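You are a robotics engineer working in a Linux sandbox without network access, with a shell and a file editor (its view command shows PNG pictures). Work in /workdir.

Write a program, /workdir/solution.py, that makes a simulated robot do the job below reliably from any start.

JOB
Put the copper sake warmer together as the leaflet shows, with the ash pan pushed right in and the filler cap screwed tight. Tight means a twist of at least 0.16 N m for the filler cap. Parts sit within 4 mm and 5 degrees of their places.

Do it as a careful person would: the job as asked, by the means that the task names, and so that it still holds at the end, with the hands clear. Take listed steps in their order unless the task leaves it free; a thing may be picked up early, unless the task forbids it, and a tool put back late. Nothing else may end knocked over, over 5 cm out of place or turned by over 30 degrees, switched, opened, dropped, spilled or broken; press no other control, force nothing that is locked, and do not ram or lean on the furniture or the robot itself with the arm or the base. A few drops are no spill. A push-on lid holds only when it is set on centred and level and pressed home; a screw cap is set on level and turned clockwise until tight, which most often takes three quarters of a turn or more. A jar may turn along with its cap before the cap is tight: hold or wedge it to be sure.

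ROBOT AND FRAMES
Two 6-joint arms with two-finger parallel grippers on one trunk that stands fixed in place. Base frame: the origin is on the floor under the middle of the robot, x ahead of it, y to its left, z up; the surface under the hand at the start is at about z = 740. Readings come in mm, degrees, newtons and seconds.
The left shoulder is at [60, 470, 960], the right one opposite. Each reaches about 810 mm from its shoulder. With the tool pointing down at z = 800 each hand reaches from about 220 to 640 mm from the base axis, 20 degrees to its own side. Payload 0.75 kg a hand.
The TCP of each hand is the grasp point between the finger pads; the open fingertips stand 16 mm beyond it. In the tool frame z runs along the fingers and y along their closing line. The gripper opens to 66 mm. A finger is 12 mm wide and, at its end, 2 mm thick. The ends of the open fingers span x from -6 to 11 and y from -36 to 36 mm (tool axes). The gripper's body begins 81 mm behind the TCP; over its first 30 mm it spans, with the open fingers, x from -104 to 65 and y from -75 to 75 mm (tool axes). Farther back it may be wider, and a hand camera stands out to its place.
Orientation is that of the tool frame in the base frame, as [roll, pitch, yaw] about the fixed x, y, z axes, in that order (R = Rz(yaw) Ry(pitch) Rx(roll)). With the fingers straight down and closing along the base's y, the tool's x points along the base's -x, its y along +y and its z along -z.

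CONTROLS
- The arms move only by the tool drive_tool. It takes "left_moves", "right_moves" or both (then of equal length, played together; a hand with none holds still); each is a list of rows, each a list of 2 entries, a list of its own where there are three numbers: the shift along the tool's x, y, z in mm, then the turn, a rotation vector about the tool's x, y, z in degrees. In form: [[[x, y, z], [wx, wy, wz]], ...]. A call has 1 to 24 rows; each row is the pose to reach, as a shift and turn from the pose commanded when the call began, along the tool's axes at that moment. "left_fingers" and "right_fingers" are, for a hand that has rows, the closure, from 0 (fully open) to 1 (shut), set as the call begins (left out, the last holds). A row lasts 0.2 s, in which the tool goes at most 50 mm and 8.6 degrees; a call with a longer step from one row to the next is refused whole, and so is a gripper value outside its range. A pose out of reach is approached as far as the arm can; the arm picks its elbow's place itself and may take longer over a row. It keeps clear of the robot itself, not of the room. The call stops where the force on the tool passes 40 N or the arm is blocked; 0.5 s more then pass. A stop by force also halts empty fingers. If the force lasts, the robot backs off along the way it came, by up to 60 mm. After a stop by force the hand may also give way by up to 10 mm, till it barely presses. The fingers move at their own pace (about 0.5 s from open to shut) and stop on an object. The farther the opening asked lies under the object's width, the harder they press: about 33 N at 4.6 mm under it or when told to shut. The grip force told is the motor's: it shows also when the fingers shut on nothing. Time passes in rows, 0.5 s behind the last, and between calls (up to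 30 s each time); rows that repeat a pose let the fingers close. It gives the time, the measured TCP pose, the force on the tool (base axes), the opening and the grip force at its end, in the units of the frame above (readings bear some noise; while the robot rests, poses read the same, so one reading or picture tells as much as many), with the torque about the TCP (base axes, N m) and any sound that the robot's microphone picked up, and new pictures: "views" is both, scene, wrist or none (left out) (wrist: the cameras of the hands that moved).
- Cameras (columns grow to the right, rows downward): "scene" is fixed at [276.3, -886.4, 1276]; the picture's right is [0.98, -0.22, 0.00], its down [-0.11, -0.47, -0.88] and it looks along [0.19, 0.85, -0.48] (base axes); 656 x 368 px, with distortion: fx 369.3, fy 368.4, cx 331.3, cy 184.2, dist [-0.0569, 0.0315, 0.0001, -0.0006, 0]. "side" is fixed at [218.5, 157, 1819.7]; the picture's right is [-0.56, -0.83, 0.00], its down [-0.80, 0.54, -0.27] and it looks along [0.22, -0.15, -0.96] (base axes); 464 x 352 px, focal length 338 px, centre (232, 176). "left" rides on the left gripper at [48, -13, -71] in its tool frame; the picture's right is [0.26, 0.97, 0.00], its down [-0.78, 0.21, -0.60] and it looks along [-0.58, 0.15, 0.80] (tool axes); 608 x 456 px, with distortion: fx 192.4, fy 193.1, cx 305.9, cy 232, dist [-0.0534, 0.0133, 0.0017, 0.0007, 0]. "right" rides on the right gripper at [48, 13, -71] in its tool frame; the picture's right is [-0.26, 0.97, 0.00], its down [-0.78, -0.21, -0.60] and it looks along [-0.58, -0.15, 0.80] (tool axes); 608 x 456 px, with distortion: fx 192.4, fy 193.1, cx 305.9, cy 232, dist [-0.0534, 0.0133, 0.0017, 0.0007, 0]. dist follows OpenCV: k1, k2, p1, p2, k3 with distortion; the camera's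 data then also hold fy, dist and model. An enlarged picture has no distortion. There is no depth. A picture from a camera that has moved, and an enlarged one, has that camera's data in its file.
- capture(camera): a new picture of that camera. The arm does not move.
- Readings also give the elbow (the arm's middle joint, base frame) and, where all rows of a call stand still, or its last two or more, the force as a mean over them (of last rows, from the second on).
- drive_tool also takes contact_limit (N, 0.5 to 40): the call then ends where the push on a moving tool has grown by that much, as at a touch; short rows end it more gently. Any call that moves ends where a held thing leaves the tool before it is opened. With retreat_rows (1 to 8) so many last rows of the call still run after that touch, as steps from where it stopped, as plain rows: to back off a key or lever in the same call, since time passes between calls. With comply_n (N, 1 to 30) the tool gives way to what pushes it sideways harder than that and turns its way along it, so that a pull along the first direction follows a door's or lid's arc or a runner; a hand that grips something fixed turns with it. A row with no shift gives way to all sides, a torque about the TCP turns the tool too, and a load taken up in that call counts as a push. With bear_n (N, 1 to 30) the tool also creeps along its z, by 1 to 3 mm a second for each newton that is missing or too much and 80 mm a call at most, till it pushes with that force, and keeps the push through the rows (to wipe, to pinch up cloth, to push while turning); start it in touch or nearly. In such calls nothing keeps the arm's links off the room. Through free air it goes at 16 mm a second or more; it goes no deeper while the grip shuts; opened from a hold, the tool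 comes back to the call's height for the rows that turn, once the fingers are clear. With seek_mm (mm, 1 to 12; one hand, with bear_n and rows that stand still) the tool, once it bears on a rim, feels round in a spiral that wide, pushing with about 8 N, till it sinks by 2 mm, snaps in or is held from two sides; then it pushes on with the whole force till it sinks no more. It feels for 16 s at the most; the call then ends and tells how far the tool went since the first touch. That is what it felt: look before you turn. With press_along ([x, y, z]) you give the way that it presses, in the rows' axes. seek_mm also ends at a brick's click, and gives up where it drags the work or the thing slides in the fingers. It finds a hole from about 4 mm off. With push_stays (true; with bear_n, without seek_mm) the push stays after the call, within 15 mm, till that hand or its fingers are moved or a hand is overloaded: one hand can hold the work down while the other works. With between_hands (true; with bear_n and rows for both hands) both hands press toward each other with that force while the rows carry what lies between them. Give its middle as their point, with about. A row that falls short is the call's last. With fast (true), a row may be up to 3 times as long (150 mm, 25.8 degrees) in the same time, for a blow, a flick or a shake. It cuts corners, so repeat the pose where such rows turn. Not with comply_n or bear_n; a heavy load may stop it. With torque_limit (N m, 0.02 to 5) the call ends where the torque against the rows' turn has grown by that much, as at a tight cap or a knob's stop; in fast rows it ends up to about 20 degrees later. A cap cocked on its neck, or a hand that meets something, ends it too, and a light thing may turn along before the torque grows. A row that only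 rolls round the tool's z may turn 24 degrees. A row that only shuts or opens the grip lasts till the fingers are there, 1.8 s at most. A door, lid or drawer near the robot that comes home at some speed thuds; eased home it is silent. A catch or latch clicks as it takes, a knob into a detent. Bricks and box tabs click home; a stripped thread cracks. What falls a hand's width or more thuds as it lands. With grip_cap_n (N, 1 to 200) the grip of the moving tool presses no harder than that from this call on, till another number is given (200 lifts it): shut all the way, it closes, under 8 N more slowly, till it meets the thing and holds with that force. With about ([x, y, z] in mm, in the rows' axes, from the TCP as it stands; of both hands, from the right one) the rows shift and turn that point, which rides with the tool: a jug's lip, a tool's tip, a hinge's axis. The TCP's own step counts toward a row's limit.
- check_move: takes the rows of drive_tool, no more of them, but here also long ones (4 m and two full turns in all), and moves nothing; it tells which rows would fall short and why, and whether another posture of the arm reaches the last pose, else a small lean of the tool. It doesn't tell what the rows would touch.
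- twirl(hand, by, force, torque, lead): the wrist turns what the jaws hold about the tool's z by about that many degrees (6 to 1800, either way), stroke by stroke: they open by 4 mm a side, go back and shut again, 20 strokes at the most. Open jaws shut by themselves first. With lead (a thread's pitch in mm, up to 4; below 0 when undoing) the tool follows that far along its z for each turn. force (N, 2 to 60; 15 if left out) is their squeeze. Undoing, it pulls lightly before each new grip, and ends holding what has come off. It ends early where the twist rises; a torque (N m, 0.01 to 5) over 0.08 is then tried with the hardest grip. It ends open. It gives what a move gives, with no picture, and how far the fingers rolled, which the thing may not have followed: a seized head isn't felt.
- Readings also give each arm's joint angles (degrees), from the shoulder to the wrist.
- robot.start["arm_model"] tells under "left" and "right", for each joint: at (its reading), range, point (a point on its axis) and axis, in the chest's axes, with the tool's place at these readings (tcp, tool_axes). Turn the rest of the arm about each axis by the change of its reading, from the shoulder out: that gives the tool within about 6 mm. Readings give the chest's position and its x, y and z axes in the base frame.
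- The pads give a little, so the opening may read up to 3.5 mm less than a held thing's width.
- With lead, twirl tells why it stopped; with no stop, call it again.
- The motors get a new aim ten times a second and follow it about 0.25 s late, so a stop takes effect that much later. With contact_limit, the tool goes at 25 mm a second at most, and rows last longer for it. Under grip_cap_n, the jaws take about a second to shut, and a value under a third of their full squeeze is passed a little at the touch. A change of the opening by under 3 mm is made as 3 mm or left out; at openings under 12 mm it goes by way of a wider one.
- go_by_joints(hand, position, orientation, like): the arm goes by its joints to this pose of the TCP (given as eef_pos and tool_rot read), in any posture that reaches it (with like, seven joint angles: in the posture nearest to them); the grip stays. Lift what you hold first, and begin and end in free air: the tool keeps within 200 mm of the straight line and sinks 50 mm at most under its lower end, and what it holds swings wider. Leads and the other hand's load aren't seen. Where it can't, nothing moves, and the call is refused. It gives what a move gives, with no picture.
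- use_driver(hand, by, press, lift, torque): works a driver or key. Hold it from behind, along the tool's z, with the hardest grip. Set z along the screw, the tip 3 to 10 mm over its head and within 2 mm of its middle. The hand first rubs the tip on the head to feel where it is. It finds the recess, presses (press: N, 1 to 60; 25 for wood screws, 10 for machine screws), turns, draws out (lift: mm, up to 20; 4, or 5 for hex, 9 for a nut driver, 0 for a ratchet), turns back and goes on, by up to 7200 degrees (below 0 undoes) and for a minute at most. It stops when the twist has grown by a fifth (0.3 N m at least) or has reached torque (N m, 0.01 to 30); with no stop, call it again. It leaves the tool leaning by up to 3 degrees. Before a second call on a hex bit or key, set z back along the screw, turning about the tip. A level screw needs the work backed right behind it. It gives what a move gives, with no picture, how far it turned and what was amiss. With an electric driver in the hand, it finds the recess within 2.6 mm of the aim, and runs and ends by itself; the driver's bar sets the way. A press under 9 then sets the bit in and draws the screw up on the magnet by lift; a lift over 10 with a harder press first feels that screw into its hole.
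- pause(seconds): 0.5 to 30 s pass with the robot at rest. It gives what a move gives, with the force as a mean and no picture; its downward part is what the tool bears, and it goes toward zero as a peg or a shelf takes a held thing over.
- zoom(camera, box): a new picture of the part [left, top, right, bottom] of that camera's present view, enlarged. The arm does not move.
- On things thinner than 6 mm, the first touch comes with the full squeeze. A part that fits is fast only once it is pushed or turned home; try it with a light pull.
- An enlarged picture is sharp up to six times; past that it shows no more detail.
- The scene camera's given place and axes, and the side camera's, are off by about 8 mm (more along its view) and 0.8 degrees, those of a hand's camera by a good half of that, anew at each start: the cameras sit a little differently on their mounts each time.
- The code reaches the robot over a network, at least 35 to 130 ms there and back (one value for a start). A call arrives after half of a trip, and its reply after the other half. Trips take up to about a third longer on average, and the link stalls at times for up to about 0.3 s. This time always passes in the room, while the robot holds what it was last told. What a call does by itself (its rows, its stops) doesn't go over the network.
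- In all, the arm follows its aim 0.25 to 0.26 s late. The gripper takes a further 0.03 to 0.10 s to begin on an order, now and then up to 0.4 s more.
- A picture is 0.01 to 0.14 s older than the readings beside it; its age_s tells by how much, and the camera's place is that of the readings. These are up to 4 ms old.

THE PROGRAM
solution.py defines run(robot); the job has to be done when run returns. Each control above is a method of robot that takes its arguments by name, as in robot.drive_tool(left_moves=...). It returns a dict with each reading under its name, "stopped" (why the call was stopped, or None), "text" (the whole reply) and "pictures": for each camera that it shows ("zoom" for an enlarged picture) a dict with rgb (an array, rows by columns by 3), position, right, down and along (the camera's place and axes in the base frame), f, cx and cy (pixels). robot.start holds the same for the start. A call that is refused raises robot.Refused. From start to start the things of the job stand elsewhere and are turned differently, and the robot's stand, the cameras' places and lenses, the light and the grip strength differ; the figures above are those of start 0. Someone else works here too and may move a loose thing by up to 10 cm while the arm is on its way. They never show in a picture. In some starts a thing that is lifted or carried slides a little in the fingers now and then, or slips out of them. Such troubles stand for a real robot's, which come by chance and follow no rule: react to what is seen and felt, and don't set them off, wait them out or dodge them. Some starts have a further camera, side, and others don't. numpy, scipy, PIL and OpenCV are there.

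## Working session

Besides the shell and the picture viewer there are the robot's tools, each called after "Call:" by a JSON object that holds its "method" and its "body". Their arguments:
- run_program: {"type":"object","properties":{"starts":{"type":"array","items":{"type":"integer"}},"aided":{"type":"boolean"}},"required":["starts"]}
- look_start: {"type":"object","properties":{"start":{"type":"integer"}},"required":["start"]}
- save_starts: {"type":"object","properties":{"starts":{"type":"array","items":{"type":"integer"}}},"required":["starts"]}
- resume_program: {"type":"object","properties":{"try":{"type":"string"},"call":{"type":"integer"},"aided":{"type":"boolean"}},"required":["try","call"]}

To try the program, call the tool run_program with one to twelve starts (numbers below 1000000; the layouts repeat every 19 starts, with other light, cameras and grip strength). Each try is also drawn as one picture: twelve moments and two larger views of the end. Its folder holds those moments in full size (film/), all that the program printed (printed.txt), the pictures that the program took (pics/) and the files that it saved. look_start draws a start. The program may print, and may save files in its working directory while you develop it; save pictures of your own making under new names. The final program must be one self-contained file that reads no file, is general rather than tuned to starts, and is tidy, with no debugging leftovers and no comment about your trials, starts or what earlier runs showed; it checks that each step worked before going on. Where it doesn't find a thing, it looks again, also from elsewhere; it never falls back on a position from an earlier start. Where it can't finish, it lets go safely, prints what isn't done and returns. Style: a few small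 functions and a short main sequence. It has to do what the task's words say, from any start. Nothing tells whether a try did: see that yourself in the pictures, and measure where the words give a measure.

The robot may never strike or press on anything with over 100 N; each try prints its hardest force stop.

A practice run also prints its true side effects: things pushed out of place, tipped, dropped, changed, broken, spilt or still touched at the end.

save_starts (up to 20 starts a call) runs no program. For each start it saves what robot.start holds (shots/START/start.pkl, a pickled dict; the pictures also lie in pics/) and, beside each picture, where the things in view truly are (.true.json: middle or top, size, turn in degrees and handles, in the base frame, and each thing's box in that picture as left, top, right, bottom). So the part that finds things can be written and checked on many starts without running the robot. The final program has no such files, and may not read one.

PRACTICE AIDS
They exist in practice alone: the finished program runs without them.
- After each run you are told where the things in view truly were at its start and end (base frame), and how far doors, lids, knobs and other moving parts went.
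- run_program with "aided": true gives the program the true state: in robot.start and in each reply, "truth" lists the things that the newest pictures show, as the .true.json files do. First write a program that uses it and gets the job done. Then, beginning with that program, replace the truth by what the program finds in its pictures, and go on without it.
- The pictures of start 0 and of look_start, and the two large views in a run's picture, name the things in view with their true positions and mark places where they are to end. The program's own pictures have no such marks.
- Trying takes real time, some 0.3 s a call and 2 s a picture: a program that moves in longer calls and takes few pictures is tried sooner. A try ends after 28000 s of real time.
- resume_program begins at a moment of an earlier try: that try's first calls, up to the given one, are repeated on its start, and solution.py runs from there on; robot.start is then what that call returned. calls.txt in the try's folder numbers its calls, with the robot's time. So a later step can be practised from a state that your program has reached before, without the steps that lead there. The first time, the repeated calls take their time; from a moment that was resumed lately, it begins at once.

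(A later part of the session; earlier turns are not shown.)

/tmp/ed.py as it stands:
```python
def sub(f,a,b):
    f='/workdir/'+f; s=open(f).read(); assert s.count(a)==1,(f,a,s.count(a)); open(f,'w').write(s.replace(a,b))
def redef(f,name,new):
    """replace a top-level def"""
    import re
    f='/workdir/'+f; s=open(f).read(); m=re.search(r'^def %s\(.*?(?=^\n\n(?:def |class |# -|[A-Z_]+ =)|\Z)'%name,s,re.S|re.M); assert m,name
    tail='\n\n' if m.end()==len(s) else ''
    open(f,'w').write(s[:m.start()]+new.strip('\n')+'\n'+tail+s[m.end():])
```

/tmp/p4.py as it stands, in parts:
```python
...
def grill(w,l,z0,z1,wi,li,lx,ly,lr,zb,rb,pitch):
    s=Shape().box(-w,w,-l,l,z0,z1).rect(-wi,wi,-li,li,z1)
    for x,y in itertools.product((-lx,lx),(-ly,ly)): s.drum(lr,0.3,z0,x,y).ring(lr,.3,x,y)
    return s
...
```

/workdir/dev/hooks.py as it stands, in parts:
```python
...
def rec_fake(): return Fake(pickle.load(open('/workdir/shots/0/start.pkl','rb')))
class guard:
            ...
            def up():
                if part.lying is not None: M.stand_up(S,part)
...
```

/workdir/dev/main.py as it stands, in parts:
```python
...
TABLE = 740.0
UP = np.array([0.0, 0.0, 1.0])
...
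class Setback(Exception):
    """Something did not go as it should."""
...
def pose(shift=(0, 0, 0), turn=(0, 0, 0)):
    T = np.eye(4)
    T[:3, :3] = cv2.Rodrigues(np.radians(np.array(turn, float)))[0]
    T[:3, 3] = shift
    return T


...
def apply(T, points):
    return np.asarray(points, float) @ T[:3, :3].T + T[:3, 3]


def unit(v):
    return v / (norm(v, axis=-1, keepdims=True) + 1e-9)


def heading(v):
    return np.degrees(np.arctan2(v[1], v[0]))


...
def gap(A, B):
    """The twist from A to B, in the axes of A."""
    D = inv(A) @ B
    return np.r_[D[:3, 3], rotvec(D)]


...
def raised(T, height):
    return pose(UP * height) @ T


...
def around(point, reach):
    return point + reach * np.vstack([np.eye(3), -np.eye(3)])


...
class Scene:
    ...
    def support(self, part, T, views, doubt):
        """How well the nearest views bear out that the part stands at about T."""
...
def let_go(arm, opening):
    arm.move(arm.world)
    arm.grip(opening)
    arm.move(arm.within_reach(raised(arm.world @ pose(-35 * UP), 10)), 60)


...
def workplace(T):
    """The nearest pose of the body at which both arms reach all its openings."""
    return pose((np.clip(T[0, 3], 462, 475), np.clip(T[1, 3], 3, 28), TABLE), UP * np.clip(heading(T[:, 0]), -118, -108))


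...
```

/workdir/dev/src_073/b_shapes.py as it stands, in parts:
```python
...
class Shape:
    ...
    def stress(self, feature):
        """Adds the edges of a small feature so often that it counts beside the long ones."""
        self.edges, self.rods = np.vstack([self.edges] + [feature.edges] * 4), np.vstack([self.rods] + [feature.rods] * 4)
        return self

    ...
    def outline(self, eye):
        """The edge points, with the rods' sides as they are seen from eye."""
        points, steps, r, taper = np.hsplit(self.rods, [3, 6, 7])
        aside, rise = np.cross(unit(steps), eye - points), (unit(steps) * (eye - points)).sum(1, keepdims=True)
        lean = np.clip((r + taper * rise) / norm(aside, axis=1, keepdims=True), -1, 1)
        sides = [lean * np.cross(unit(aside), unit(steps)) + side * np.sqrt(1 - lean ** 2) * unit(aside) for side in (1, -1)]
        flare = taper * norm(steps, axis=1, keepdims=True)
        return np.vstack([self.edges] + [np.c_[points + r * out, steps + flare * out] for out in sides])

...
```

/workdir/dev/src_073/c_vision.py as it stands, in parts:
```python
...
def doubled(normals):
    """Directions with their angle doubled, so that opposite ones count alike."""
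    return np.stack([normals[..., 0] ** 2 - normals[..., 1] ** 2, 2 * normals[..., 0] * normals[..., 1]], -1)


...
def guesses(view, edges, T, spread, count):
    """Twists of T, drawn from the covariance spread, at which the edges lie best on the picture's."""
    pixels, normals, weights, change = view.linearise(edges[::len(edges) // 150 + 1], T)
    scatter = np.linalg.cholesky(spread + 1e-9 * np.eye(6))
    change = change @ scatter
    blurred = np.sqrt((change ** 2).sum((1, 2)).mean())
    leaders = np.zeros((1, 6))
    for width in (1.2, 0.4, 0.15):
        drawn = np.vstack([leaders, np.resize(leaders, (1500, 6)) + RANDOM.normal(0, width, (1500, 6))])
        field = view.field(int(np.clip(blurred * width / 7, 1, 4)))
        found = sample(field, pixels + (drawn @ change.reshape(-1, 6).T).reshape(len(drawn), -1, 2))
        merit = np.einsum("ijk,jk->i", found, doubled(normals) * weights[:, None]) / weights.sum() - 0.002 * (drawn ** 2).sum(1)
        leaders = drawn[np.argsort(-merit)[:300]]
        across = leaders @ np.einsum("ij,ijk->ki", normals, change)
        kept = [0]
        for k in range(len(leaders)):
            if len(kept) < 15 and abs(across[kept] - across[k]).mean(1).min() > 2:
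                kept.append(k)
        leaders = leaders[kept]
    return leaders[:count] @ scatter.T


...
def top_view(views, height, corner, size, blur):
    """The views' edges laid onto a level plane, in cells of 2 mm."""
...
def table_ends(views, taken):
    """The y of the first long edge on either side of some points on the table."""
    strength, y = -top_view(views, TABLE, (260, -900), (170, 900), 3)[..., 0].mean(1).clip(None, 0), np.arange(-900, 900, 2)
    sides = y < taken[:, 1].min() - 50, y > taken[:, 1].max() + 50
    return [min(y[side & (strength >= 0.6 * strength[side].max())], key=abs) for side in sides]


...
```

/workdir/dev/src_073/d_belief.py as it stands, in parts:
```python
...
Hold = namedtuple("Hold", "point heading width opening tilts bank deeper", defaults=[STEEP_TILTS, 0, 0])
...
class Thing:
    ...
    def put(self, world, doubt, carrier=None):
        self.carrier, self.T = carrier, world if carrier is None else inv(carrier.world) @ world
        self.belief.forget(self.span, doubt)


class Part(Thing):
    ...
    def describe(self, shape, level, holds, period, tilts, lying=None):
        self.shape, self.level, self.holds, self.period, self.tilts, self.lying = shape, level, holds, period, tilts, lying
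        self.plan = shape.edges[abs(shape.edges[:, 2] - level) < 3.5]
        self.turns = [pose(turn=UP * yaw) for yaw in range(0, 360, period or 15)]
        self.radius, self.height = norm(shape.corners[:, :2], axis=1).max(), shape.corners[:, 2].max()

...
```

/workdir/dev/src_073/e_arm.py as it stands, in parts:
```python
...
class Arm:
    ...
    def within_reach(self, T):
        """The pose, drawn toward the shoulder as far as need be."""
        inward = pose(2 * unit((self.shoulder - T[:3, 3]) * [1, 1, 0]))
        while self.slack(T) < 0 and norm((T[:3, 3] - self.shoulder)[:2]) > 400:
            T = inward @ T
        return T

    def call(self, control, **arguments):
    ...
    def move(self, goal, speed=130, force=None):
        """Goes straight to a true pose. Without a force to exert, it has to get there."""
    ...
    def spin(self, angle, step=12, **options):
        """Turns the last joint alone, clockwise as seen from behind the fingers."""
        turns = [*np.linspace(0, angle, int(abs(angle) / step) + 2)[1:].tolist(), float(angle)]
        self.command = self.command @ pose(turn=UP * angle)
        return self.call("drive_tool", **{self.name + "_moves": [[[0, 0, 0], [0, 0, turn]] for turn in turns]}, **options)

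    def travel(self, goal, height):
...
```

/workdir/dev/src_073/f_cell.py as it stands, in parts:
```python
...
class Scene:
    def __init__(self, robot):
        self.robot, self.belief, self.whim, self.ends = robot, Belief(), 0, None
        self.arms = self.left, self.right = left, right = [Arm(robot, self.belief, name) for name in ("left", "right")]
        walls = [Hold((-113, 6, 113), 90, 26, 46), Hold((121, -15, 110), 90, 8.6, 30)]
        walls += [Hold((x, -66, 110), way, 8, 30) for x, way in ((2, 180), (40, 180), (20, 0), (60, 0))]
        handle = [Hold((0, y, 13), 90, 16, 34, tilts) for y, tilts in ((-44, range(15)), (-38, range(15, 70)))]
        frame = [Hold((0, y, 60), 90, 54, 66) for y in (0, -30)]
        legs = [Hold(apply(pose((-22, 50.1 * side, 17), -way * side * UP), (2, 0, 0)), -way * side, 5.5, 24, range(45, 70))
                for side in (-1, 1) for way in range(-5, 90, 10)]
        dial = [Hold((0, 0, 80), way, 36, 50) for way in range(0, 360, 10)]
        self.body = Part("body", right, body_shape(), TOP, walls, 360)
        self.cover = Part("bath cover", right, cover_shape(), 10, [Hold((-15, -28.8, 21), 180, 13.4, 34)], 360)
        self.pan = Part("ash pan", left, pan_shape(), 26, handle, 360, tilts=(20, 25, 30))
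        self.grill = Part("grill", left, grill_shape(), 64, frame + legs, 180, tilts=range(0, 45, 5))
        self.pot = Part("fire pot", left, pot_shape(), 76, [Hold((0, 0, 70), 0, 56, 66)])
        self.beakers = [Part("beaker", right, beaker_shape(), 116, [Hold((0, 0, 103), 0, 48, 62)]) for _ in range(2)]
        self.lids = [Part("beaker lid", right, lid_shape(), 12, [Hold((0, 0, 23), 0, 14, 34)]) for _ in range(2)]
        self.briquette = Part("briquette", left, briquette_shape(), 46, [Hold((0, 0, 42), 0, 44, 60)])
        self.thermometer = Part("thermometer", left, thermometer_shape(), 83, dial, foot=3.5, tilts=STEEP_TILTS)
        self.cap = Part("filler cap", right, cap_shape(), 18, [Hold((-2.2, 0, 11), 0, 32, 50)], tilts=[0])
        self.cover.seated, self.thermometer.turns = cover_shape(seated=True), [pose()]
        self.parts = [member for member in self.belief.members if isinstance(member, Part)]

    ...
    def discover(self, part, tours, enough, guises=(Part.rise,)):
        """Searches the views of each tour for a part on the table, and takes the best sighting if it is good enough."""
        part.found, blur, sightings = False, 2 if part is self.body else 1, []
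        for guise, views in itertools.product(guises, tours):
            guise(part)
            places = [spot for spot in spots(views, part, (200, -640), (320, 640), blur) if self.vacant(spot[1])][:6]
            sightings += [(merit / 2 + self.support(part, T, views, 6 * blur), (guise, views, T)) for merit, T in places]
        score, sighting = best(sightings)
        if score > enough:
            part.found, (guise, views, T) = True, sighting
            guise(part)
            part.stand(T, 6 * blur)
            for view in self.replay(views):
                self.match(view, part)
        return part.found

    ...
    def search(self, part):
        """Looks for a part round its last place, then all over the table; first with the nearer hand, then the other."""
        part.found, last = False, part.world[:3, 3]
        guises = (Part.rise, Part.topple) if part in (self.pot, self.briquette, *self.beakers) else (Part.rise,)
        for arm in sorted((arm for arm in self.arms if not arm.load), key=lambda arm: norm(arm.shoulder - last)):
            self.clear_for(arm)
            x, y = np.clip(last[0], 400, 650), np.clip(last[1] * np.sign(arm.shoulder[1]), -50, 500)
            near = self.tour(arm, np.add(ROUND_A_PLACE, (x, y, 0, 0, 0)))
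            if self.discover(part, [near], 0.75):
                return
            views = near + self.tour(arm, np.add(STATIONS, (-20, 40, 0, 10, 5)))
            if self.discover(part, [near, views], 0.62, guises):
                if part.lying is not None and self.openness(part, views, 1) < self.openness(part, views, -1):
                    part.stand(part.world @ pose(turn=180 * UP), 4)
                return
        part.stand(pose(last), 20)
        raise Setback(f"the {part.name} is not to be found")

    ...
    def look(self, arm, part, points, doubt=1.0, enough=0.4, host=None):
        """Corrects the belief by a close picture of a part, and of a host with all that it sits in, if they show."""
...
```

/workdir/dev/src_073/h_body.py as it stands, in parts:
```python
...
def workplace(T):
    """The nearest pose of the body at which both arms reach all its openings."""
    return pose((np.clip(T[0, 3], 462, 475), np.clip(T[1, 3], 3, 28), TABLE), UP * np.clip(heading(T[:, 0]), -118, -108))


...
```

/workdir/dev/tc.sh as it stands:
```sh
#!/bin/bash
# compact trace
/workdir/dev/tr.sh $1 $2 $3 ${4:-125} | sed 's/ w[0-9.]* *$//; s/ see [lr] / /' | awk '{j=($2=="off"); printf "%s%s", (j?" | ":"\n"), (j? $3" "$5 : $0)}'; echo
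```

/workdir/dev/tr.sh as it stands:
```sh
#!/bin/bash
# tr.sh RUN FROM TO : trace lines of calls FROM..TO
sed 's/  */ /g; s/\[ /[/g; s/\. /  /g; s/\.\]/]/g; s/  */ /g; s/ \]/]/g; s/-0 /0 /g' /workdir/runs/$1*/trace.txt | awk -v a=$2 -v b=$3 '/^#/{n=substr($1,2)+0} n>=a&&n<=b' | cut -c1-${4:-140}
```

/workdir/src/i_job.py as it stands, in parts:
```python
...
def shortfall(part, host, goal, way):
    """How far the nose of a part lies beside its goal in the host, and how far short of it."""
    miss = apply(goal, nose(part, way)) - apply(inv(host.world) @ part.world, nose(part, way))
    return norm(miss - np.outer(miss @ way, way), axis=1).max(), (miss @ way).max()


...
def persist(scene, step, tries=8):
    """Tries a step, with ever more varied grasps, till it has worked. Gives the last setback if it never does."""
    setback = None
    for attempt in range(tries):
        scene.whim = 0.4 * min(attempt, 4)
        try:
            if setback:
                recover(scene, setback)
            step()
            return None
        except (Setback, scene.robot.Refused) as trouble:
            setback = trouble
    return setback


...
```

```bash
cd /workdir/dev; cat > _e.py <<'EOF'
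from ed import *
redef('src/i_job.py', 'leave', '''
def sits(scene, part, host, place, way, margin):
    """Whether a look at a part, with a margin round it, finds it at its place."""
    part.put(host.world @ place, (*(1 + 3 * abs(way)), 1, 1, 0.01), host)
    scene.look(part.arm, part, np.vstack([around(point, margin) for point in part.corners]), 0.3, host=host)
    return max(shortfall(part, host, place, way)) < 3 and norm(gap(place, part.T)[3:]) < 4


def leave(scene, part, host, place, way=-UP):
    """Lets go of a part and sees that it sits at its place; in doubt it looks again from higher up."""
    arm, part.shape = part.arm, part.seated
    part.put(host.world @ place, (1, 1, 1, 1, 1, 0.01), host)
    let_go(arm, part.hold.opening)
    if not sits(scene, part, host, place, way, 25):
        arm.move(arm.within_reach(raised(arm.world, 50)))
        if not sits(scene, part, host, place, way, 80):
            raise Setback(f"the {part.name} does not sit in its place")
''')
sub('src/i_job.py', "except (Setback, scene.robot.Refused) as trouble:", "except (Setback, scene.robot.Refused, np.linalg.LinAlgError) as trouble:")
sub('src/b_shapes.py', "        self.edges, self.rods = np.vstack([self.edges] + [feature.edges] * 4), np.vstack([self.rods] + [feature.rods] * 4)\n",
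    "        self.edges = np.vstack([self.edges] + [feature.edges] * 4)\n        self.rods = np.vstack([self.rods] + [feature.rods] * 4)\n")
sub('src/b_shapes.py', "        sides = [lean * np.cross(unit(aside), unit(steps)) + side * np.sqrt(1 - lean ** 2) * unit(aside) for side in (1, -1)]\n",
    "        toward = np.cross(unit(aside), unit(steps))\n        sides = [lean * toward + side * np.sqrt(1 - lean ** 2) * unit(aside) for side in (1, -1)]\n")
sub('src/c_vision.py', """        merit = np.einsum("ijk,jk->i", found, doubled(normals) * weights[:, None]) / weights.sum() - 0.002 * (drawn ** 2).sum(1)
        leaders = drawn[np.argsort(-merit)[:300]]
""", """        merit = np.einsum("ijk,jk->i", found, doubled(normals) * weights[:, None]) / weights.sum()
        leaders = drawn[np.argsort(0.002 * (drawn ** 2).sum(1) - merit)[:300]]
""")
sub('src/c_vision.py', "    strength, y = -top_view(views, TABLE, (260, -900), (170, 900), 3)[..., 0].mean(1).clip(None, 0), np.arange(-900, 900, 2)\n",
    "    y = np.arange(-900, 900, 2)\n    strength = -top_view(views, TABLE, (260, y[0]), (170, len(y)), 3)[..., 0].mean(1).clip(None, 0)\n")
sub('src/d_belief.py', "        self.shape, self.level, self.holds, self.period, self.tilts, self.lying = shape, level, holds, period, tilts, lying\n",
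    "        self.shape, self.level, self.period = shape, level, period\n        self.holds, self.tilts, self.lying = holds, tilts, lying\n")
sub('src/e_arm.py', """        return self.call("drive_tool", **{self.name + "_moves": [[[0, 0, 0], [0, 0, turn]] for turn in turns]}, **options)
""", """        rows = [[[0, 0, 0], [0, 0, turn]] for turn in turns]
        return self.call("drive_tool", **{self.name + "_moves": rows}, **options)
""")
sub('src/f_cell.py', """        legs = [Hold(apply(pose((-22, 50.1 * side, 17), -way * side * UP), (2, 0, 0)), -way * side, 5.5, 24, range(45, 70))
                for side in (-1, 1) for way in range(-5, 90, 10)]
""", """        legs = [Hold(apply(pose((-22, 50.1 * side, 17), way * UP), (2, 0, 0)), way, 5.5, 24, range(45, 70))
                for side in (-1, 1) for way in -side * np.arange(-5, 90, 10)]
""")
sub('src/f_cell.py', '"""Searches the views of each tour for a part on the table, and takes the best sighting if it is good enough."""',
    '"""Searches each tour\'s views for a part on the table, and takes the best sighting if it is good enough."""')
sub('src/f_cell.py', '"""Looks for a part round its last place, then all over the table; first with the nearer hand, then the other."""',
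    '"""Looks for a part round its last place, then all over the table, first with the nearer hand."""')
sub('src/h_body.py', "    return pose((np.clip(T[0, 3], 462, 475), np.clip(T[1, 3], 3, 28), TABLE), UP * np.clip(heading(T[:, 0]), -118, -108))\n",
    "    x, y, yaw = np.clip((*T[:2, 3], heading(T[:, 0])), (462, 3, -118), (475, 28, -108))\n    return pose((x, y, TABLE), UP * yaw)\n")
EOF
python3 _e.py; awk 'length>120{print FILENAME":"FNR": "length}' ../src/*.py; diff -r ../src src_073 | grep -c '^[<>]'; ./sol.sh - 99 8; cat ../solution.py; head -20 dbg.py
```

```text
../src/f_cell.py:88: 121
57
import sys; sys.path.insert(0,'/workdir/dev')
from hooks import *
def run(robot): go(robot,last=99,tries=8)
import pickle,numpy as np,cv2
import build; M=build.load()
from main import *
np.set_printoptions(precision=2,suppress=True,linewidth=220)
KEY={'copper warmer body':'body','ash pan':'ash pan','iron fire pot':'fire pot','charcoal briquette':'briquette','snack grill':'grill','bath cover':'bath cover','tin beaker':'beaker','beaker lid':'beaker lid','sake thermometer':'thermometer','filler cap':'filler cap'}
def tpose(t):
    T=pose([*t['centre'][:2],t['foot_top_z'][0]],[0,0,t['yaw']])
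    return T@pose([-27.5,0,0]) if KEY[t['name']]=='body' else T
class Fake:
    def __init__(s,start): s.start=start
def overlay(S,view,things,k=1,gain=.6,text=''):
    im=(255*(view.rgb[:,:,::-1]/255.)**gain).astype(np.uint8); im=cv2.resize(im,None,fx=k,fy=k,interpolation=cv2.INTER_CUBIC)
    for th in things:
        th,T,col=th if isinstance(th,tuple) else (th,inv(view.arm.camera.world)@th.world,(0,255,0))
        E=visible(view,th.shape,T,S.screens(view.arm,th))
        for u in (view.pixels(apply(T,E[:,:3]))+.5)*k-.5: cv2.circle(im,tuple((u*16).round().astype(int)),10,col,-1,cv2.LINE_AA,4)
    cv2.putText(im,text,(4,im.shape[0]-8),0,.55,(0,255,255),1,cv2.LINE_AA)
    return im
def undistorted(p,f=None):
    K=np.array([[p['f'],0,p['cx']],[0,p['fy'],p['cy']],[0,0,1]]); K2=K.copy(); K2[1,1]=p['f']
```

```bash
cd /workdir/dev; sed -n 88p ../src/f_cell.py; cat > _e.py <<'EOF'
from ed import *
sub('src/f_cell.py', '"""Searches each tour\'s views for a part on the table, and takes the best sighting if it is good enough."""',
    '"""Searches each tour\'s views for a part on the table, and takes the best sighting if that is good."""')
EOF
python3 _e.py; awk 'length>120{print FILENAME":"FNR": "length": "$0}' ../src/*.py
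```

```text
            sightings += [(merit / 2 + self.support(part, T, views, 6 * blur), (guise, views, T)) for merit, T in places]
../src/f_cell.py:88: 121:             sightings += [(merit / 2 + self.support(part, T, views, 6 * blur), (guise, views, T)) for merit, T in places]
```

```bash
cd /workdir/dev; cat > _e.py <<'EOF'
from ed import *
sub('src/f_cell.py', """            sightings += [(merit / 2 + self.support(part, T, views, 6 * blur), (guise, views, T)) for merit, T in places]
""", """            for merit, T in places:
                sightings.append((merit / 2 + self.support(part, T, views, 6 * blur), (guise, views, T)))
""")
EOF
python3 _e.py; awk 'length>120{print FILENAME":"FNR": "length": "$0}' ../src/*.py; python3 -c "
import hooks
S=hooks.Scene(hooks.rec_fake()); print(len(S.grill.holds), S.grill.holds[3], hooks.workplace(hooks.pose((500,60,740),(0,0,-90))).round(1))"; python3 -m pyflakes main.py 2>&1 | head
```

```text
22 Hold(point=array([-20.01, -49.93,  17.  ]), heading=np.int64(5), width=5.5, opening=24, tilts=range(45, 70), bank=0, deeper=0) [[ -0.3   1.    0.  475. ]
 [ -1.   -0.3   0.   28. ]
 [  0.    0.    1.  740. ]
 [  0.    0.    0.    1. ]]
python3.13: No module named pyflakes
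```

Call:
{"method": "run_program", "body": {"starts": [67,68,69,70,71,72,73,74,75,76]}}

```text
start 67: the program ran to its end; ended at 939 s after 618 calls; force stops 0; side effects: none; picture: runs/074_start67/film.png
truly, at the start (base frame, mm): copper warmer body middle [629.0, 63.0, 809.0], turned -77.0 degrees; ash pan middle [405.0, 217.0, 755.0], turned -55.0 degrees; iron fire pot middle [557.0, 391.0, 778.0], turned -78.0 degrees; charcoal briquette middle [378.0, 388.0, 763.0], turned -108.0 degrees; snack grill middle [638.0, 354.0, 772.0], turned 3.0 degrees; bath cover middle [417.0, -273.0, 757.0], turned -62.0 degrees; tin beaker middle [684.0, -155.0, 798.0], turned -124.0 degrees; beaker lid middle [347.0, 82.0, 754.0], turned -78.0 degrees; tin beaker middle [560.0, -307.0, 798.0], turned -102.0 degrees; beaker lid middle [462.0, -102.0, 754.0], turned -59.0 degrees; sake thermometer middle [629.0, 454.0, 786.0], turned -90.0 degrees; filler cap middle [483.0, 21.0, 749.0], turned -91.0 degrees
truly, at the end (base frame, mm): copper warmer body middle [461.0, 11.0, 809.0], turned -106.0 degrees; ash pan middle [445.0, 118.0, 768.0], turned -106.0 degrees; iron fire pot middle [489.0, 106.0, 844.0], turned -109.0 degrees; charcoal briquette middle [488.0, 107.0, 875.0], turned -139.0 degrees; snack grill middle [489.0, 106.0, 882.0], turned 74.0 degrees; bath cover middle [454.0, -13.0, 876.0], turned -106.0 degrees; tin beaker middle [467.0, -51.0, 842.0], turned -110.0 degrees; beaker lid middle [467.0, -50.0, 907.0], turned 160.0 degrees; tin beaker middle [485.0, 12.0, 842.0], turned -71.0 degrees; beaker lid middle [485.0, 12.0, 907.0], turned -120.0 degrees; sake thermometer middle [409.0, -38.0, 841.0], turned -105.0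 degrees; filler cap middle [422.0, -121.0, 876.0], turned 12.0 degrees

start 68: the program ran to its end; ended at 962 s after 662 calls; force stops 0; side effects: none; picture: runs/074_start68/film.png
truly, at the start (base frame, mm): copper warmer body middle [604.0, -87.0, 809.0], turned -88.0 degrees; ash pan middle [407.0, 101.0, 755.0], turned -57.0 degrees; iron fire pot middle [557.0, 296.0, 778.0], turned -68.0 degrees; charcoal briquette middle [540.0, 177.0, 763.0], turned -58.0 degrees; snack grill middle [706.0, 211.0, 772.0], turned -25.0 degrees; bath cover middle [426.0, -351.0, 757.0], turned -87.0 degrees; tin beaker middle [658.0, -325.0, 798.0], turned -107.0 degrees; beaker lid middle [388.0, -132.0, 754.0], turned -101.0 degrees; tin beaker middle [623.0, -432.0, 798.0], turned -54.0 degrees; beaker lid middle [475.0, -140.0, 754.0], turned -66.0 degrees; sake thermometer middle [629.0, 354.0, 786.0], turned -90.0 degrees; filler cap middle [404.0, -35.0, 749.0], turned -118.0 degrees
truly, at the end (base frame, mm): copper warmer body middle [462.0, -9.0, 809.0], turned -117.0 degrees; ash pan middle [467.0, 99.0, 768.0], turned -117.0 degrees; iron fire pot middle [506.0, 80.0, 844.0], turned -94.0 degrees; charcoal briquette middle [506.0, 81.0, 875.0], turned -10.0 degrees; snack grill middle [507.0, 80.0, 882.0], turned -117.0 degrees; bath cover middle [451.0, -31.0, 876.0], turned -116.0 degrees; tin beaker middle [486.0, -11.0, 842.0], turned -75.0 degrees; beaker lid middle [458.0, -72.0, 907.0], turned -127.0 degrees; tin beaker middle [458.0, -71.0, 842.0], turned -6.0 degrees; beaker lid middle [487.0, -11.0, 907.0], turned -109.0 degrees; sake thermometer middle [402.0, -48.0, 841.0], turned -117.0 degrees; filler cap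 middle [399.0, -132.0, 876.0], turned -116.0 degrees

start 69: the program ran to its end; ended at 1147 s after 656 calls; force stops 0; side effects: none; picture: runs/074_start69/film.png
truly, at the start (base frame, mm): copper warmer body middle [572.0, -37.0, 809.0], turned -85.0 degrees; ash pan middle [476.0, 184.0, 755.0], turned -97.0 degrees; iron fire pot middle [515.0, 319.0, 778.0], turned -81.0 degrees; charcoal briquette middle [347.0, 243.0, 763.0], turned -99.0 degrees; snack grill middle [729.0, 125.0, 772.0], turned 2.0 degrees; bath cover middle [449.0, -355.0, 757.0], turned -94.0 degrees; tin beaker middle [646.0, -295.0, 798.0], turned -91.0 degrees; beaker lid middle [412.0, -146.0, 754.0], turned -85.0 degrees; tin beaker middle [627.0, -449.0, 798.0], turned -109.0 degrees; beaker lid middle [373.0, -225.0, 754.0], turned -97.0 degrees; sake thermometer middle [629.0, 354.0, 786.0], turned -90.0 degrees; filler cap middle [394.0, -65.0, 749.0], turned -84.0 degrees
truly, at the end (base frame, mm): copper warmer body middle [456.0, 8.0, 809.0], turned -120.0 degrees; ash pan middle [468.0, 116.0, 768.0], turned -120.0 degrees; iron fire pot middle [505.0, 94.0, 844.0], turned -111.0 degrees; charcoal briquette middle [504.0, 95.0, 875.0], turned -119.0 degrees; snack grill middle [520.0, 305.0, 767.0], turned 16.0 degrees; bath cover middle [449.0, -355.0, 757.0], turned -94.0 degrees; tin beaker middle [646.0, -295.0, 798.0], turned -91.0 degrees; beaker lid middle [272.0, -158.0, 754.0], turned -70.0 degrees; tin beaker middle [627.0, -449.0, 798.0], turned -109.0 degrees; beaker lid middle [373.0, -225.0, 754.0], turned -97.0 degrees; sake thermometer middle [630.0, 354.0, 786.0], turned -88.0 degrees; filler cap middle [295.0, -239.0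, 749.0], turned -98.0 degrees
#57 the beaker lid is not where it was
#367 the grill is not where it was
#409 the grill is not to be found
#450 the grill is not to be found
#491 the grill is not to be found
#532 the grill is not to be found
#573 the grill is not to be found
#614 the grill is not to be found
GAVE UP the grill #655 the grill is not to be found

start 70: the program ran to its end; ended at 1144 s after 736 calls; force stops 1, the hardest at 40 N; side effects: none; picture: runs/074_start70/film.png
truly, at the start (base frame, mm): copper warmer body middle [600.0, 62.0, 809.0], turned -99.0 degrees; ash pan middle [407.0, 211.0, 755.0], turned -106.0 degrees; iron fire pot middle [551.0, 380.0, 778.0], turned -80.0 degrees; charcoal briquette middle [458.0, 393.0, 763.0], turned -109.0 degrees; snack grill middle [671.0, 320.0, 772.0], turned 5.0 degrees; bath cover middle [391.0, -273.0, 757.0], turned -107.0 degrees; tin beaker middle [529.0, -249.0, 798.0], turned -103.0 degrees; beaker lid middle [371.0, 26.0, 754.0], turned -91.0 degrees; tin beaker middle [675.0, -197.0, 798.0], turned -88.0 degrees; beaker lid middle [372.0, -61.0, 754.0], turned -97.0 degrees; sake thermometer middle [629.0, 454.0, 786.0], turned -90.0 degrees; filler cap middle [429.0, 102.0, 749.0], turned -89.0 degrees
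truly, at the end (base frame, mm): copper warmer body middle [441.0, -11.0, 809.0], turned -122.0 degrees; ash pan middle [457.0, 97.0, 768.0], turned -122.0 degrees; iron fire pot middle [495.0, 72.0, 844.0], turned -117.0 degrees; charcoal briquette middle [495.0, 71.0, 875.0], turned -145.0 degrees; snack grill middle [494.0, 74.0, 882.0], turned -123.0 degrees; bath cover middle [428.0, -32.0, 876.0], turned -122.0 degrees; tin beaker middle [465.0, -17.0, 842.0], turned -91.0 degrees; beaker lid middle [465.0, -17.0, 907.0], turned -93.0 degrees; tin beaker middle [431.0, -73.0, 842.0], turned -75.0 degrees; beaker lid middle [431.0, -72.0, 907.0], turned -95.0 degrees; sake thermometer middle [378.0, -44.0, 841.0], turned -122.0 degrees; filler cap middle [368.0, -127.0, 876.0], turned -76.0 degrees
#664 the filler cap is not where it was

start 71: the program ran to its end; ended at 860 s after 594 calls; force stops 0; side effects: none; picture: runs/074_start71/film.png
truly, at the start (base frame, mm): copper warmer body middle [628.0, -80.0, 809.0], turned -77.0 degrees; ash pan middle [478.0, 185.0, 755.0], turned -71.0 degrees; iron fire pot middle [554.0, 313.0, 778.0], turned -72.0 degrees; charcoal briquette middle [327.0, 233.0, 763.0], turned -59.0 degrees; snack grill middle [690.0, 204.0, 772.0], turned 18.0 degrees; bath cover middle [423.0, -345.0, 757.0], turned -89.0 degrees; tin beaker middle [554.0, -303.0, 798.0], turned -82.0 degrees; beaker lid middle [377.0, -33.0, 754.0], turned -75.0 degrees; tin beaker middle [699.0, -417.0, 798.0], turned -123.0 degrees; beaker lid middle [397.0, -132.0, 754.0], turned -68.0 degrees; sake thermometer middle [629.0, 354.0, 786.0], turned -90.0 degrees; filler cap middle [450.0, -5.0, 749.0], turned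 -107.0 degrees
truly, at the end (base frame, mm): copper warmer body middle [456.0, -22.0, 809.0], turned -122.0 degrees; ash pan middle [471.0, 85.0, 768.0], turned -122.0 degrees; iron fire pot middle [508.0, 62.0, 844.0], turned -104.0 degrees; charcoal briquette middle [507.0, 62.0, 875.0], turned -61.0 degrees; snack grill middle [509.0, 63.0, 882.0], turned 58.0 degrees; bath cover middle [444.0, -43.0, 876.0], turned -122.0 degrees; tin beaker middle [482.0, -27.0, 842.0], turned -55.0 degrees; beaker lid middle [483.0, -27.0, 907.0], turned -93.0 degrees; tin beaker middle [446.0, -83.0, 842.0], turned -80.0 degrees; beaker lid middle [446.0, -84.0, 907.0], turned -69.0 degrees; sake thermometer middle [394.0, -55.0, 841.0], turned -120.0 degrees; filler cap middle [383.0, -139.0, 876.0], turned -69.0 degrees

start 72: the program ran to its end; ended at 866 s after 570 calls; force stops 0; side effects: none; picture: runs/074_start72/film.png
truly, at the start (base frame, mm): copper warmer body middle [580.0, -50.0, 809.0], turned -97.0 degrees; ash pan middle [397.0, 162.0, 755.0], turned -85.0 degrees; iron fire pot middle [545.0, 327.0, 778.0], turned -95.0 degrees; charcoal briquette middle [397.0, 256.0, 763.0], turned -96.0 degrees; snack grill middle [684.0, 188.0, 772.0], turned 5.0 degrees; bath cover middle [470.0, -400.0, 757.0], turned -52.0 degrees; tin beaker middle [716.0, -278.0, 798.0], turned -123.0 degrees; beaker lid middle [405.0, -149.0, 754.0], turned -116.0 degrees; tin beaker middle [647.0, -396.0, 798.0], turned -113.0 degrees; beaker lid middle [481.0, -255.0, 754.0], turned -78.0 degrees; sake thermometer middle [629.0, 354.0, 786.0], turned -90.0 degrees; filler cap middle [400.0, -59.0, 749.0], turned -88.0 degrees
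truly, at the end (base frame, mm): copper warmer body middle [456.0, -5.0, 809.0], turned -121.0 degrees; ash pan middle [468.0, 103.0, 768.0], turned -121.0 degrees; iron fire pot middle [506.0, 80.0, 844.0], turned -123.0 degrees; charcoal briquette middle [507.0, 79.0, 875.0], turned -112.0 degrees; snack grill middle [507.0, 80.0, 882.0], turned 59.0 degrees; bath cover middle [444.0, -26.0, 876.0], turned -121.0 degrees; tin beaker middle [446.0, -67.0, 842.0], turned -92.0 degrees; beaker lid middle [446.0, -67.0, 907.0], turned -118.0 degrees; tin beaker middle [482.0, -9.0, 842.0], turned -69.0 degrees; beaker lid middle [482.0, -10.0, 907.0], turned -62.0 degrees; sake thermometer middle [394.0, -38.0, 841.0], turned -121.0 degrees; filler cap middle [385.0, -123.0, 876.0], turned 68.0 degrees

start 73: the program ran to its end; ended at 1005 s after 666 calls; force stops 0; side effects: none; picture: runs/074_start73/film.png
truly, at the start (base frame, mm): copper warmer body middle [602.0, -95.0, 809.0], turned -71.0 degrees; ash pan middle [486.0, 143.0, 755.0], turned -83.0 degrees; iron fire pot middle [528.0, 336.0, 778.0], turned -104.0 degrees; charcoal briquette middle [527.0, 258.0, 763.0], turned -89.0 degrees; snack grill middle [649.0, 168.0, 772.0], turned -7.0 degrees; bath cover middle [463.0, -401.0, 757.0], turned -79.0 degrees; tin beaker middle [618.0, -319.0, 798.0], turned -87.0 degrees; beaker lid middle [420.0, -146.0, 754.0], turned -75.0 degrees; tin beaker middle [675.0, -391.0, 798.0], turned -82.0 degrees; beaker lid middle [319.0, -110.0, 754.0], turned -98.0 degrees; sake thermometer middle [629.0, 354.0, 786.0], turned -90.0 degrees; filler cap middle [410.0, 7.0, 749.0], turned -79.0 degrees
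truly, at the end (base frame, mm): copper warmer body middle [461.0, -17.0, 809.0], turned -118.0 degrees; ash pan middle [468.0, 92.0, 768.0], turned -118.0 degrees; iron fire pot middle [507.0, 71.0, 844.0], turned -132.0 degrees; charcoal briquette middle [508.0, 71.0, 875.0], turned -101.0 degrees; snack grill middle [509.0, 71.0, 882.0], turned -118.0 degrees; bath cover middle [450.0, -38.0, 876.0], turned -118.0 degrees; tin beaker middle [485.0, -20.0, 842.0], turned -57.0 degrees; beaker lid middle [456.0, -78.0, 907.0], turned -76.0 degrees; tin beaker middle [455.0, -79.0, 842.0], turned -52.0 degrees; beaker lid middle [486.0, -20.0, 907.0], turned -114.0 degrees; sake thermometer middle [401.0, -53.0, 841.0], turned -117.0 degrees; filler cap middle [396.0, -138.0, 876.0], turned -51.0 degrees

start 74: the program ran to its end; ended at 1078 s after 690 calls; force stops 0; side effects: none; picture: runs/074_start74/film.png
truly, at the start (base frame, mm): copper warmer body middle [613.0, -89.0, 809.0], turned -78.0 degrees; ash pan middle [426.0, 189.0, 755.0], turned -98.0 degrees; iron fire pot middle [526.0, 333.0, 778.0], turned -80.0 degrees; charcoal briquette middle [414.0, 282.0, 763.0], turned -73.0 degrees; snack grill middle [639.0, 253.0, 772.0], turned -14.0 degrees; bath cover middle [441.0, -354.0, 757.0], turned -98.0 degrees; tin beaker middle [682.0, -325.0, 798.0], turned -71.0 degrees; beaker lid middle [357.0, -17.0, 754.0], turned -75.0 degrees; tin beaker middle [571.0, -438.0, 798.0], turned -58.0 degrees; beaker lid middle [391.0, -111.0, 754.0], turned -81.0 degrees; sake thermometer middle [629.0, 354.0, 786.0], turned -90.0 degrees; filler cap middle [446.0, -31.0, 749.0], turned -109.0 degrees
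truly, at the end (base frame, mm): copper warmer body middle [458.0, -21.0, 809.0], turned -122.0 degrees; ash pan middle [473.0, 87.0, 768.0], turned -122.0 degrees; iron fire pot middle [511.0, 64.0, 844.0], turned -112.0 degrees; charcoal briquette middle [512.0, 65.0, 875.0], turned -90.0 degrees; snack grill middle [511.0, 64.0, 882.0], turned -123.0 degrees; bath cover middle [444.0, -42.0, 876.0], turned -123.0 degrees; tin beaker middle [446.0, -84.0, 842.0], turned -42.0 degrees; beaker lid middle [483.0, -27.0, 907.0], turned 150.0 degrees; tin beaker middle [483.0, -27.0, 842.0], turned -12.0 degrees; beaker lid middle [446.0, -84.0, 907.0], turned -85.0 degrees; sake thermometer middle [394.0, -53.0, 841.0], turned -122.0 degrees; filler cap middle [384.0, -137.0, 876.0], turned -76.0 degrees
#58 the beaker lid is not where it was

start 75: the program ran to its end; ended at 1261 s after 716 calls; force stops 0; side effects: none; picture: runs/074_start75/film.png
truly, at the start (base frame, mm): copper warmer body middle [592.0, -54.0, 809.0], turned -82.0 degrees; ash pan middle [387.0, 102.0, 755.0], turned -96.0 degrees; iron fire pot middle [516.0, 306.0, 778.0], turned -101.0 degrees; charcoal briquette middle [543.0, 194.0, 763.0], turned -109.0 degrees; snack grill middle [653.0, 243.0, 772.0], turned 4.0 degrees; bath cover middle [491.0, -398.0, 757.0], turned -91.0 degrees; tin beaker middle [635.0, -288.0, 798.0], turned -121.0 degrees; beaker lid middle [401.0, -77.0, 754.0], turned -60.0 degrees; tin beaker middle [632.0, -374.0, 798.0], turned -61.0 degrees; beaker lid middle [339.0, -176.0, 754.0], turned -83.0 degrees; sake thermometer middle [629.0, 354.0, 786.0], turned -90.0 degrees; filler cap middle [413.0, 11.0, 749.0], turned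 -105.0 degrees
truly, at the end (base frame, mm): copper warmer body middle [460.0, -31.0, 809.0], turned -113.0 degrees; ash pan middle [458.0, 78.0, 768.0], turned -113.0 degrees; iron fire pot middle [498.0, 62.0, 844.0], turned -124.0 degrees; charcoal briquette middle [499.0, 62.0, 875.0], turned -118.0 degrees; snack grill middle [500.0, 61.0, 882.0], turned -113.0 degrees; bath cover middle [450.0, -53.0, 876.0], turned -113.0 degrees; tin beaker middle [635.0, -288.0, 798.0], turned -121.0 degrees; beaker lid middle [261.0, -97.0, 754.0], turned 15.0 degrees; tin beaker middle [497.0, -19.0, 914.0], turned -22.0 degrees; beaker lid middle [340.0, -218.0, 754.0], turned -83.0 degrees; sake thermometer middle [629.0, 354.0, 786.0], turned -90.0 degrees; filler cap middle [280.0, -179.0, 749.0], turned -76.0 degrees
#303 the grill is not where it was
#431 the beaker is not where it was
#469 the beaker is out of reach
#508 the beaker is not to be found
#550 the beaker is not to be found
#592 the beaker is not to be found
#634 the beaker is out of reach
#673 the beaker is not to be found
GAVE UP a beaker #715 the beaker is not to be found

start 76: the program ran to its end; ended at 910 s after 610 calls; force stops 0; side effects: none; picture: runs/074_start76/film.png
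truly, at the start (base frame, mm): copper warmer body middle [568.0, -74.0, 809.0], turned -84.0 degrees; ash pan middle [412.0, 155.0, 755.0], turned -95.0 degrees; iron fire pot middle [546.0, 289.0, 778.0], turned -104.0 degrees; charcoal briquette middle [412.0, 253.0, 763.0], turned -69.0 degrees; snack grill middle [594.0, 175.0, 772.0], turned 5.0 degrees; bath cover middle [380.0, -369.0, 757.0], turned -106.0 degrees; tin beaker middle [607.0, -323.0, 798.0], turned -64.0 degrees; beaker lid middle [387.0, -62.0, 754.0], turned -103.0 degrees; tin beaker middle [611.0, -430.0, 798.0], turned -95.0 degrees; beaker lid middle [411.0, -153.0, 754.0], turned -59.0 degrees; sake thermometer middle [629.0, 354.0, 786.0], turned -90.0 degrees; filler cap middle [433.0, 33.0, 749.0], turned -89.0 degrees
truly, at the end (base frame, mm): copper warmer body middle [454.0, -29.0, 809.0], turned -115.0 degrees; ash pan middle [455.0, 79.0, 768.0], turned -115.0 degrees; iron fire pot middle [495.0, 62.0, 844.0], turned -129.0 degrees; charcoal briquette middle [495.0, 61.0, 875.0], turned -78.0 degrees; snack grill middle [495.0, 62.0, 882.0], turned 65.0 degrees; bath cover middle [444.0, -51.0, 876.0], turned -114.0 degrees; tin beaker middle [451.0, -91.0, 842.0], turned -24.0 degrees; beaker lid middle [478.0, -31.0, 907.0], turned -97.0 degrees; tin beaker middle [478.0, -30.0, 842.0], turned -45.0 degrees; beaker lid middle [452.0, -91.0, 907.0], turned -53.0 degrees; sake thermometer middle [396.0, -70.0, 841.0], turned -114.0 degrees; filler cap middle [396.0, -154.0, 876.0], turned -59.0 degrees
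```

```bash
cd /workdir; dev/tc.sh 074_start69 340 372 120; dev/tc.sh 074_start75 408 436 120
```

```text
#340 mv l [-1 0 0] miss [-0.5 -0.5 -1 0 0.3 -0.1] F [-6 5 1]
#341 body 0.98 n39 [-0.2 -0.1 0 0 0 -0]
#341 briquette 0.83 n112 [0 0 0 0 0 -0]
#341 fire pot 0.87 n61 [0 0.1 0 0 0 0] | 1.7 1.6
#342 mv l [1 1 1] miss [1.1 -2.3 1.1 -0.4 0 0.1] F [7 -5 -0]
#343 body 0.99 n43 [0 0 0 0 0 0]
#343 briquette 0.83 n112 [0 0 0 0 0 -0]
#343 fire pot 0.87 n79 [0 0 0 0 0 0] | 2.2 3.7
#344 mv l [0 2 -1] miss [0.2 1.8 -3.2 0.4 0.3 0.1] F [3 -2 -1]
#345 body 0.99 n36 [0 0 0 0 0 0]
#345 briquette 0.85 n85 [-0.1 0 0 0 0.1 0]
#345 fire pot 0.90 n55 [-0.1 0.1 0 0 0 -0] | 2.5 -0.4
#346 mv l [1 -2 3] miss [0.7 0.5 -1.5 0.3 0.1 -0.1] F [2 -1 -5]
#347 body 0.99 n39 [0 0 0 0 0 0]
#347 briquette 0.86 n100 [0.1 0 0 0 0 -0]
#347 fire pot 0.90 n57 [0 0 0 0 0 -0] | 0.9 0.9
#348 mv l [0 -1 -5] miss [-0.9 1.2 -2.7 0.3 0.3 -0] F [0 0 3] w42.4 f3 
#349 body 0.99 n33 [0.2 0 0.1 0 0 0]
#349 briquette 0.90 n82 [-0.3 0.1 0.1 0 0.2 0]
#349 fire pot 0.91 n49 [-2 0.1 0 0 0 -0] | 0.9 -6.6
#350 mv l [0 0 -25] miss [0.1 0.4 1.9 -0.2 -0.1 -0.2] F [2 -2 7] w42.4 f1 
#350 leave briquette fire pot
#351 mv l [0 0 0] miss [0 0 0 0 0 -0] F [-4 3 2]
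#352 grip 60 -> 60.3
#353 mv l [-8 9 43] miss [0.3 -1 3.8 -0.2 -0.3 0.1] F [3 -2 -6]
#354 body 0.86 n130 [0.2 1.4 0.3 0 -0.1 -0]
#354 fire pot 0.67 n54 [-0.2 -0.2 -1 0.1 -0.3 0]
#354 briquette 0.79 n79 [-1.3 1.1 0.4 0.3 -0.4 0] | 1.6 0.1
#354 LEFT briquette [-1.2 1 0.1 0.3 -0.4 -0]
#354 DONE the briquette
#354 CHECKPOINT 5
#354 seat grill body
#354 take left grill tilt15 hd90
#355 grip 66 -> 66.0
#356 mv l [0 0 23] miss [0.3 0 1.2 -0.4 -0.5 -0.1] F [1 -2 -7]
#357 mv l [28 143 -1] miss [-2.9 0.2 1.3 -0.5 0.2 -0] F [13 -8 0]
#358 mv l [31 143 -2] miss [1.3 -1.2 0.8 -0.4 0.1 0.2] F [-13 4 -3]
#359 mv l [-1 1 -113] miss [-0.1 -0.3 0 -0.3 -0.2 0.1] F [2 0 4]
#360 grill 0.73 n343 [1.4 0.7 0.3 0.1 0 -0.1]
#361 mv l [2 0 -39] miss [0.5 0.5 -0.3 -0.1 0 -0.1] F [2 -2 4]
#362 grill 0.82 n347 [-0.1 0 0.2 0 -0.1 0]
#363 mv l [1 3 -16] miss [-1.5 1.9 -0.9 0.1 0.6 0.2] F [-5 2 3]
#364 mv l [1 -2 1] miss [2.1 1.2 0.7 0.1 -0.4 0.1] F [10 -3 -5]
#365 mv l [-2 -1 -1] miss [0.2 0.5 0.4 0 0 -0.2] F [14 -4 -6]
#366 grip 0 -> 53.3
#367 mv l [0 0 60] miss [0.4 -1.8 2.5 0.1 -0.5 -0.1] F [3 -1 0] w0.0 STOP ow 7 (left hand): the held thing left the tool
#367 SETBACK the grill is not where it was
#367 recover
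#368 mv l [0 0 0] miss [0 0 -0.1 0 0 0] F [4 0 1]
#369 grip 50 -> 50.2
#370 mv l [-5 -8 44] miss [0.5 0.4 -3.6 -0.1 0.5 -0.1] F [3 0 -6]

#408 mv r [0 0 60] miss [-1.2 1 -3.7 0.1 0.7 0.3] F [2 1 -10]
#409 beaker 0.78 n215 [1.4 0 0.5 -0.1 -0.4 0]
#409 carry beaker
#410 mv r [0 0 138] miss [-1.5 0 0.4 0.1 0.2 -0.3] F [-14 -2 -8]
#411 mv r [-142 341 -0] miss [0.7 -0.2 -5.5 -1.1 -1 0] F [2 0 0]
#412 mv r [-1 0 -35] miss [0.6 -0.3 -2.8 -0.4 0.2 -0.1] F [17 18 0]
#413 body 0.82 n16 [0.1 -0.2 0 0 0 0.1]
#413 beaker 0.70 n214 [-0.3 -0.2 -0.3 -0.1 0.5 -0]
#413 bath cover 0.71 n81 [0.6 -0.2 1.6 0 -0.1 -0.2]
#413 line_up beaker bath cover
#414 body 0.70 n17 [-0.1 0 0 0 0 0]
#414 beaker 0.78 n157 [-0.1 0.1 0.1 0.1 -0.1 -0]
#414 bath cover 0.71 n73 [0.1 0 0.2 0 -0.1 0] | 1.2 20.1
#415 mv r [-2 0 -12] miss [-0.8 0.5 0.8 0.1 0.1 0.3] F [16 15 1]
#416 body 0.93 n17 [0 0.1 0 0 0 0]
#416 beaker 0.74 n188 [-0.1 0.1 0 0 0 -0]
#416 bath cover 0.67 n70 [0.1 0 0 0 -0.1 -0] | 0.9 8.6
#417 mv r [0 0 -5] miss [-0.7 -0.6 -0.8 -0.1 0.1 0.3] F [-7 -6 -3]
#418 body 0.80 n18 [0.2 -0.1 -0.1 0 0 0]
#418 beaker 0.74 n214 [-0.1 0.1 0 0 0 -0]
#418 bath cover 0.67 n46 [0.2 0 0 0.1 0.1 -0] | 1.1 2.4
#419 mv r [0 0 0] miss [-0.3 -0.8 0 -0.2 0.3 -0.2] F [6 5 -3]
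#420 body 0.83 n18 [-0.1 0 0 0 0 0]
#420 beaker 0.72 n214 [-0.1 0 0 0 0 -0]
#420 bath cover 0.68 n48 [-0.2 0.1 0.1 0.1 0 -0] | 1.9 2.4
#421 mv r [0 1 0] miss [0.9 0.2 0.1 0.2 -0.4 -0.3] F [14 15 1]
#422 body 0.75 n19 [0 0 0 0 0 0]
#422 beaker 0.73 n215 [-0.1 0.1 0 0 0 -0]
#422 bath cover 0.67 n70 [0.2 -0.1 0.1 0 -0.1 -0] | 1.7 2.6
#423 mv r [-1 0 -0] miss [-1 -0.5 0.4 0 -0.1 -0.1] F [-10 -10 -6]
#424 body 0.81 n18 [-0.1 0 0 0 0 0]
#424 beaker 0.74 n214 [0 0 0 0 0 -0]
#424 bath cover 0.70 n46 [-0.1 0 0.2 0 0 0] | 0.8 2.6
#425 mv r [1 0 -7] miss [-0.8 0.5 1.3 -0.3 0.4 -0.2] F [3 4 7] w46.2 f3 
#426 body 0.96 n18 [0 0.2 -0.1 0 0 0]
#426 beaker 0.73 n184 [-2.1 -1.1 -0.4 -0.6 1.4 0]
#426 bath cover 0.71 n45 [0.1 0.1 0.3 0 0.1 -0] | 3.0 -3.9
#427 mv r [0 -2 -84] miss [12.2 14.1 57.4 5.4 -4.8 -0.7] F [7 7 28] w45.9 f1 
#427 leave beaker bath cover
#428 mv r [0 0 0] miss [0.1 0.1 0 0.1 0 0.2] F [-6 -6 -2]
#429 grip 62 -> 61.9
#430 mv r [-14 -17 37] miss [0 1.6 5.3 0.4 -0.4 -0.1] F [12 12 -0]
#431 body 0.18 n25 [0 0 0 0 0 0]
#431 bath cover 0.88 n25 [-0.1 0 0.4 0 0 0]
#431 beaker 0.23/0.29/0.30 n136 NO
#431 LEFT beaker [0 0 0 0 0 -0]
#431 SETBACK the beaker is not where it was
#431 recover
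```

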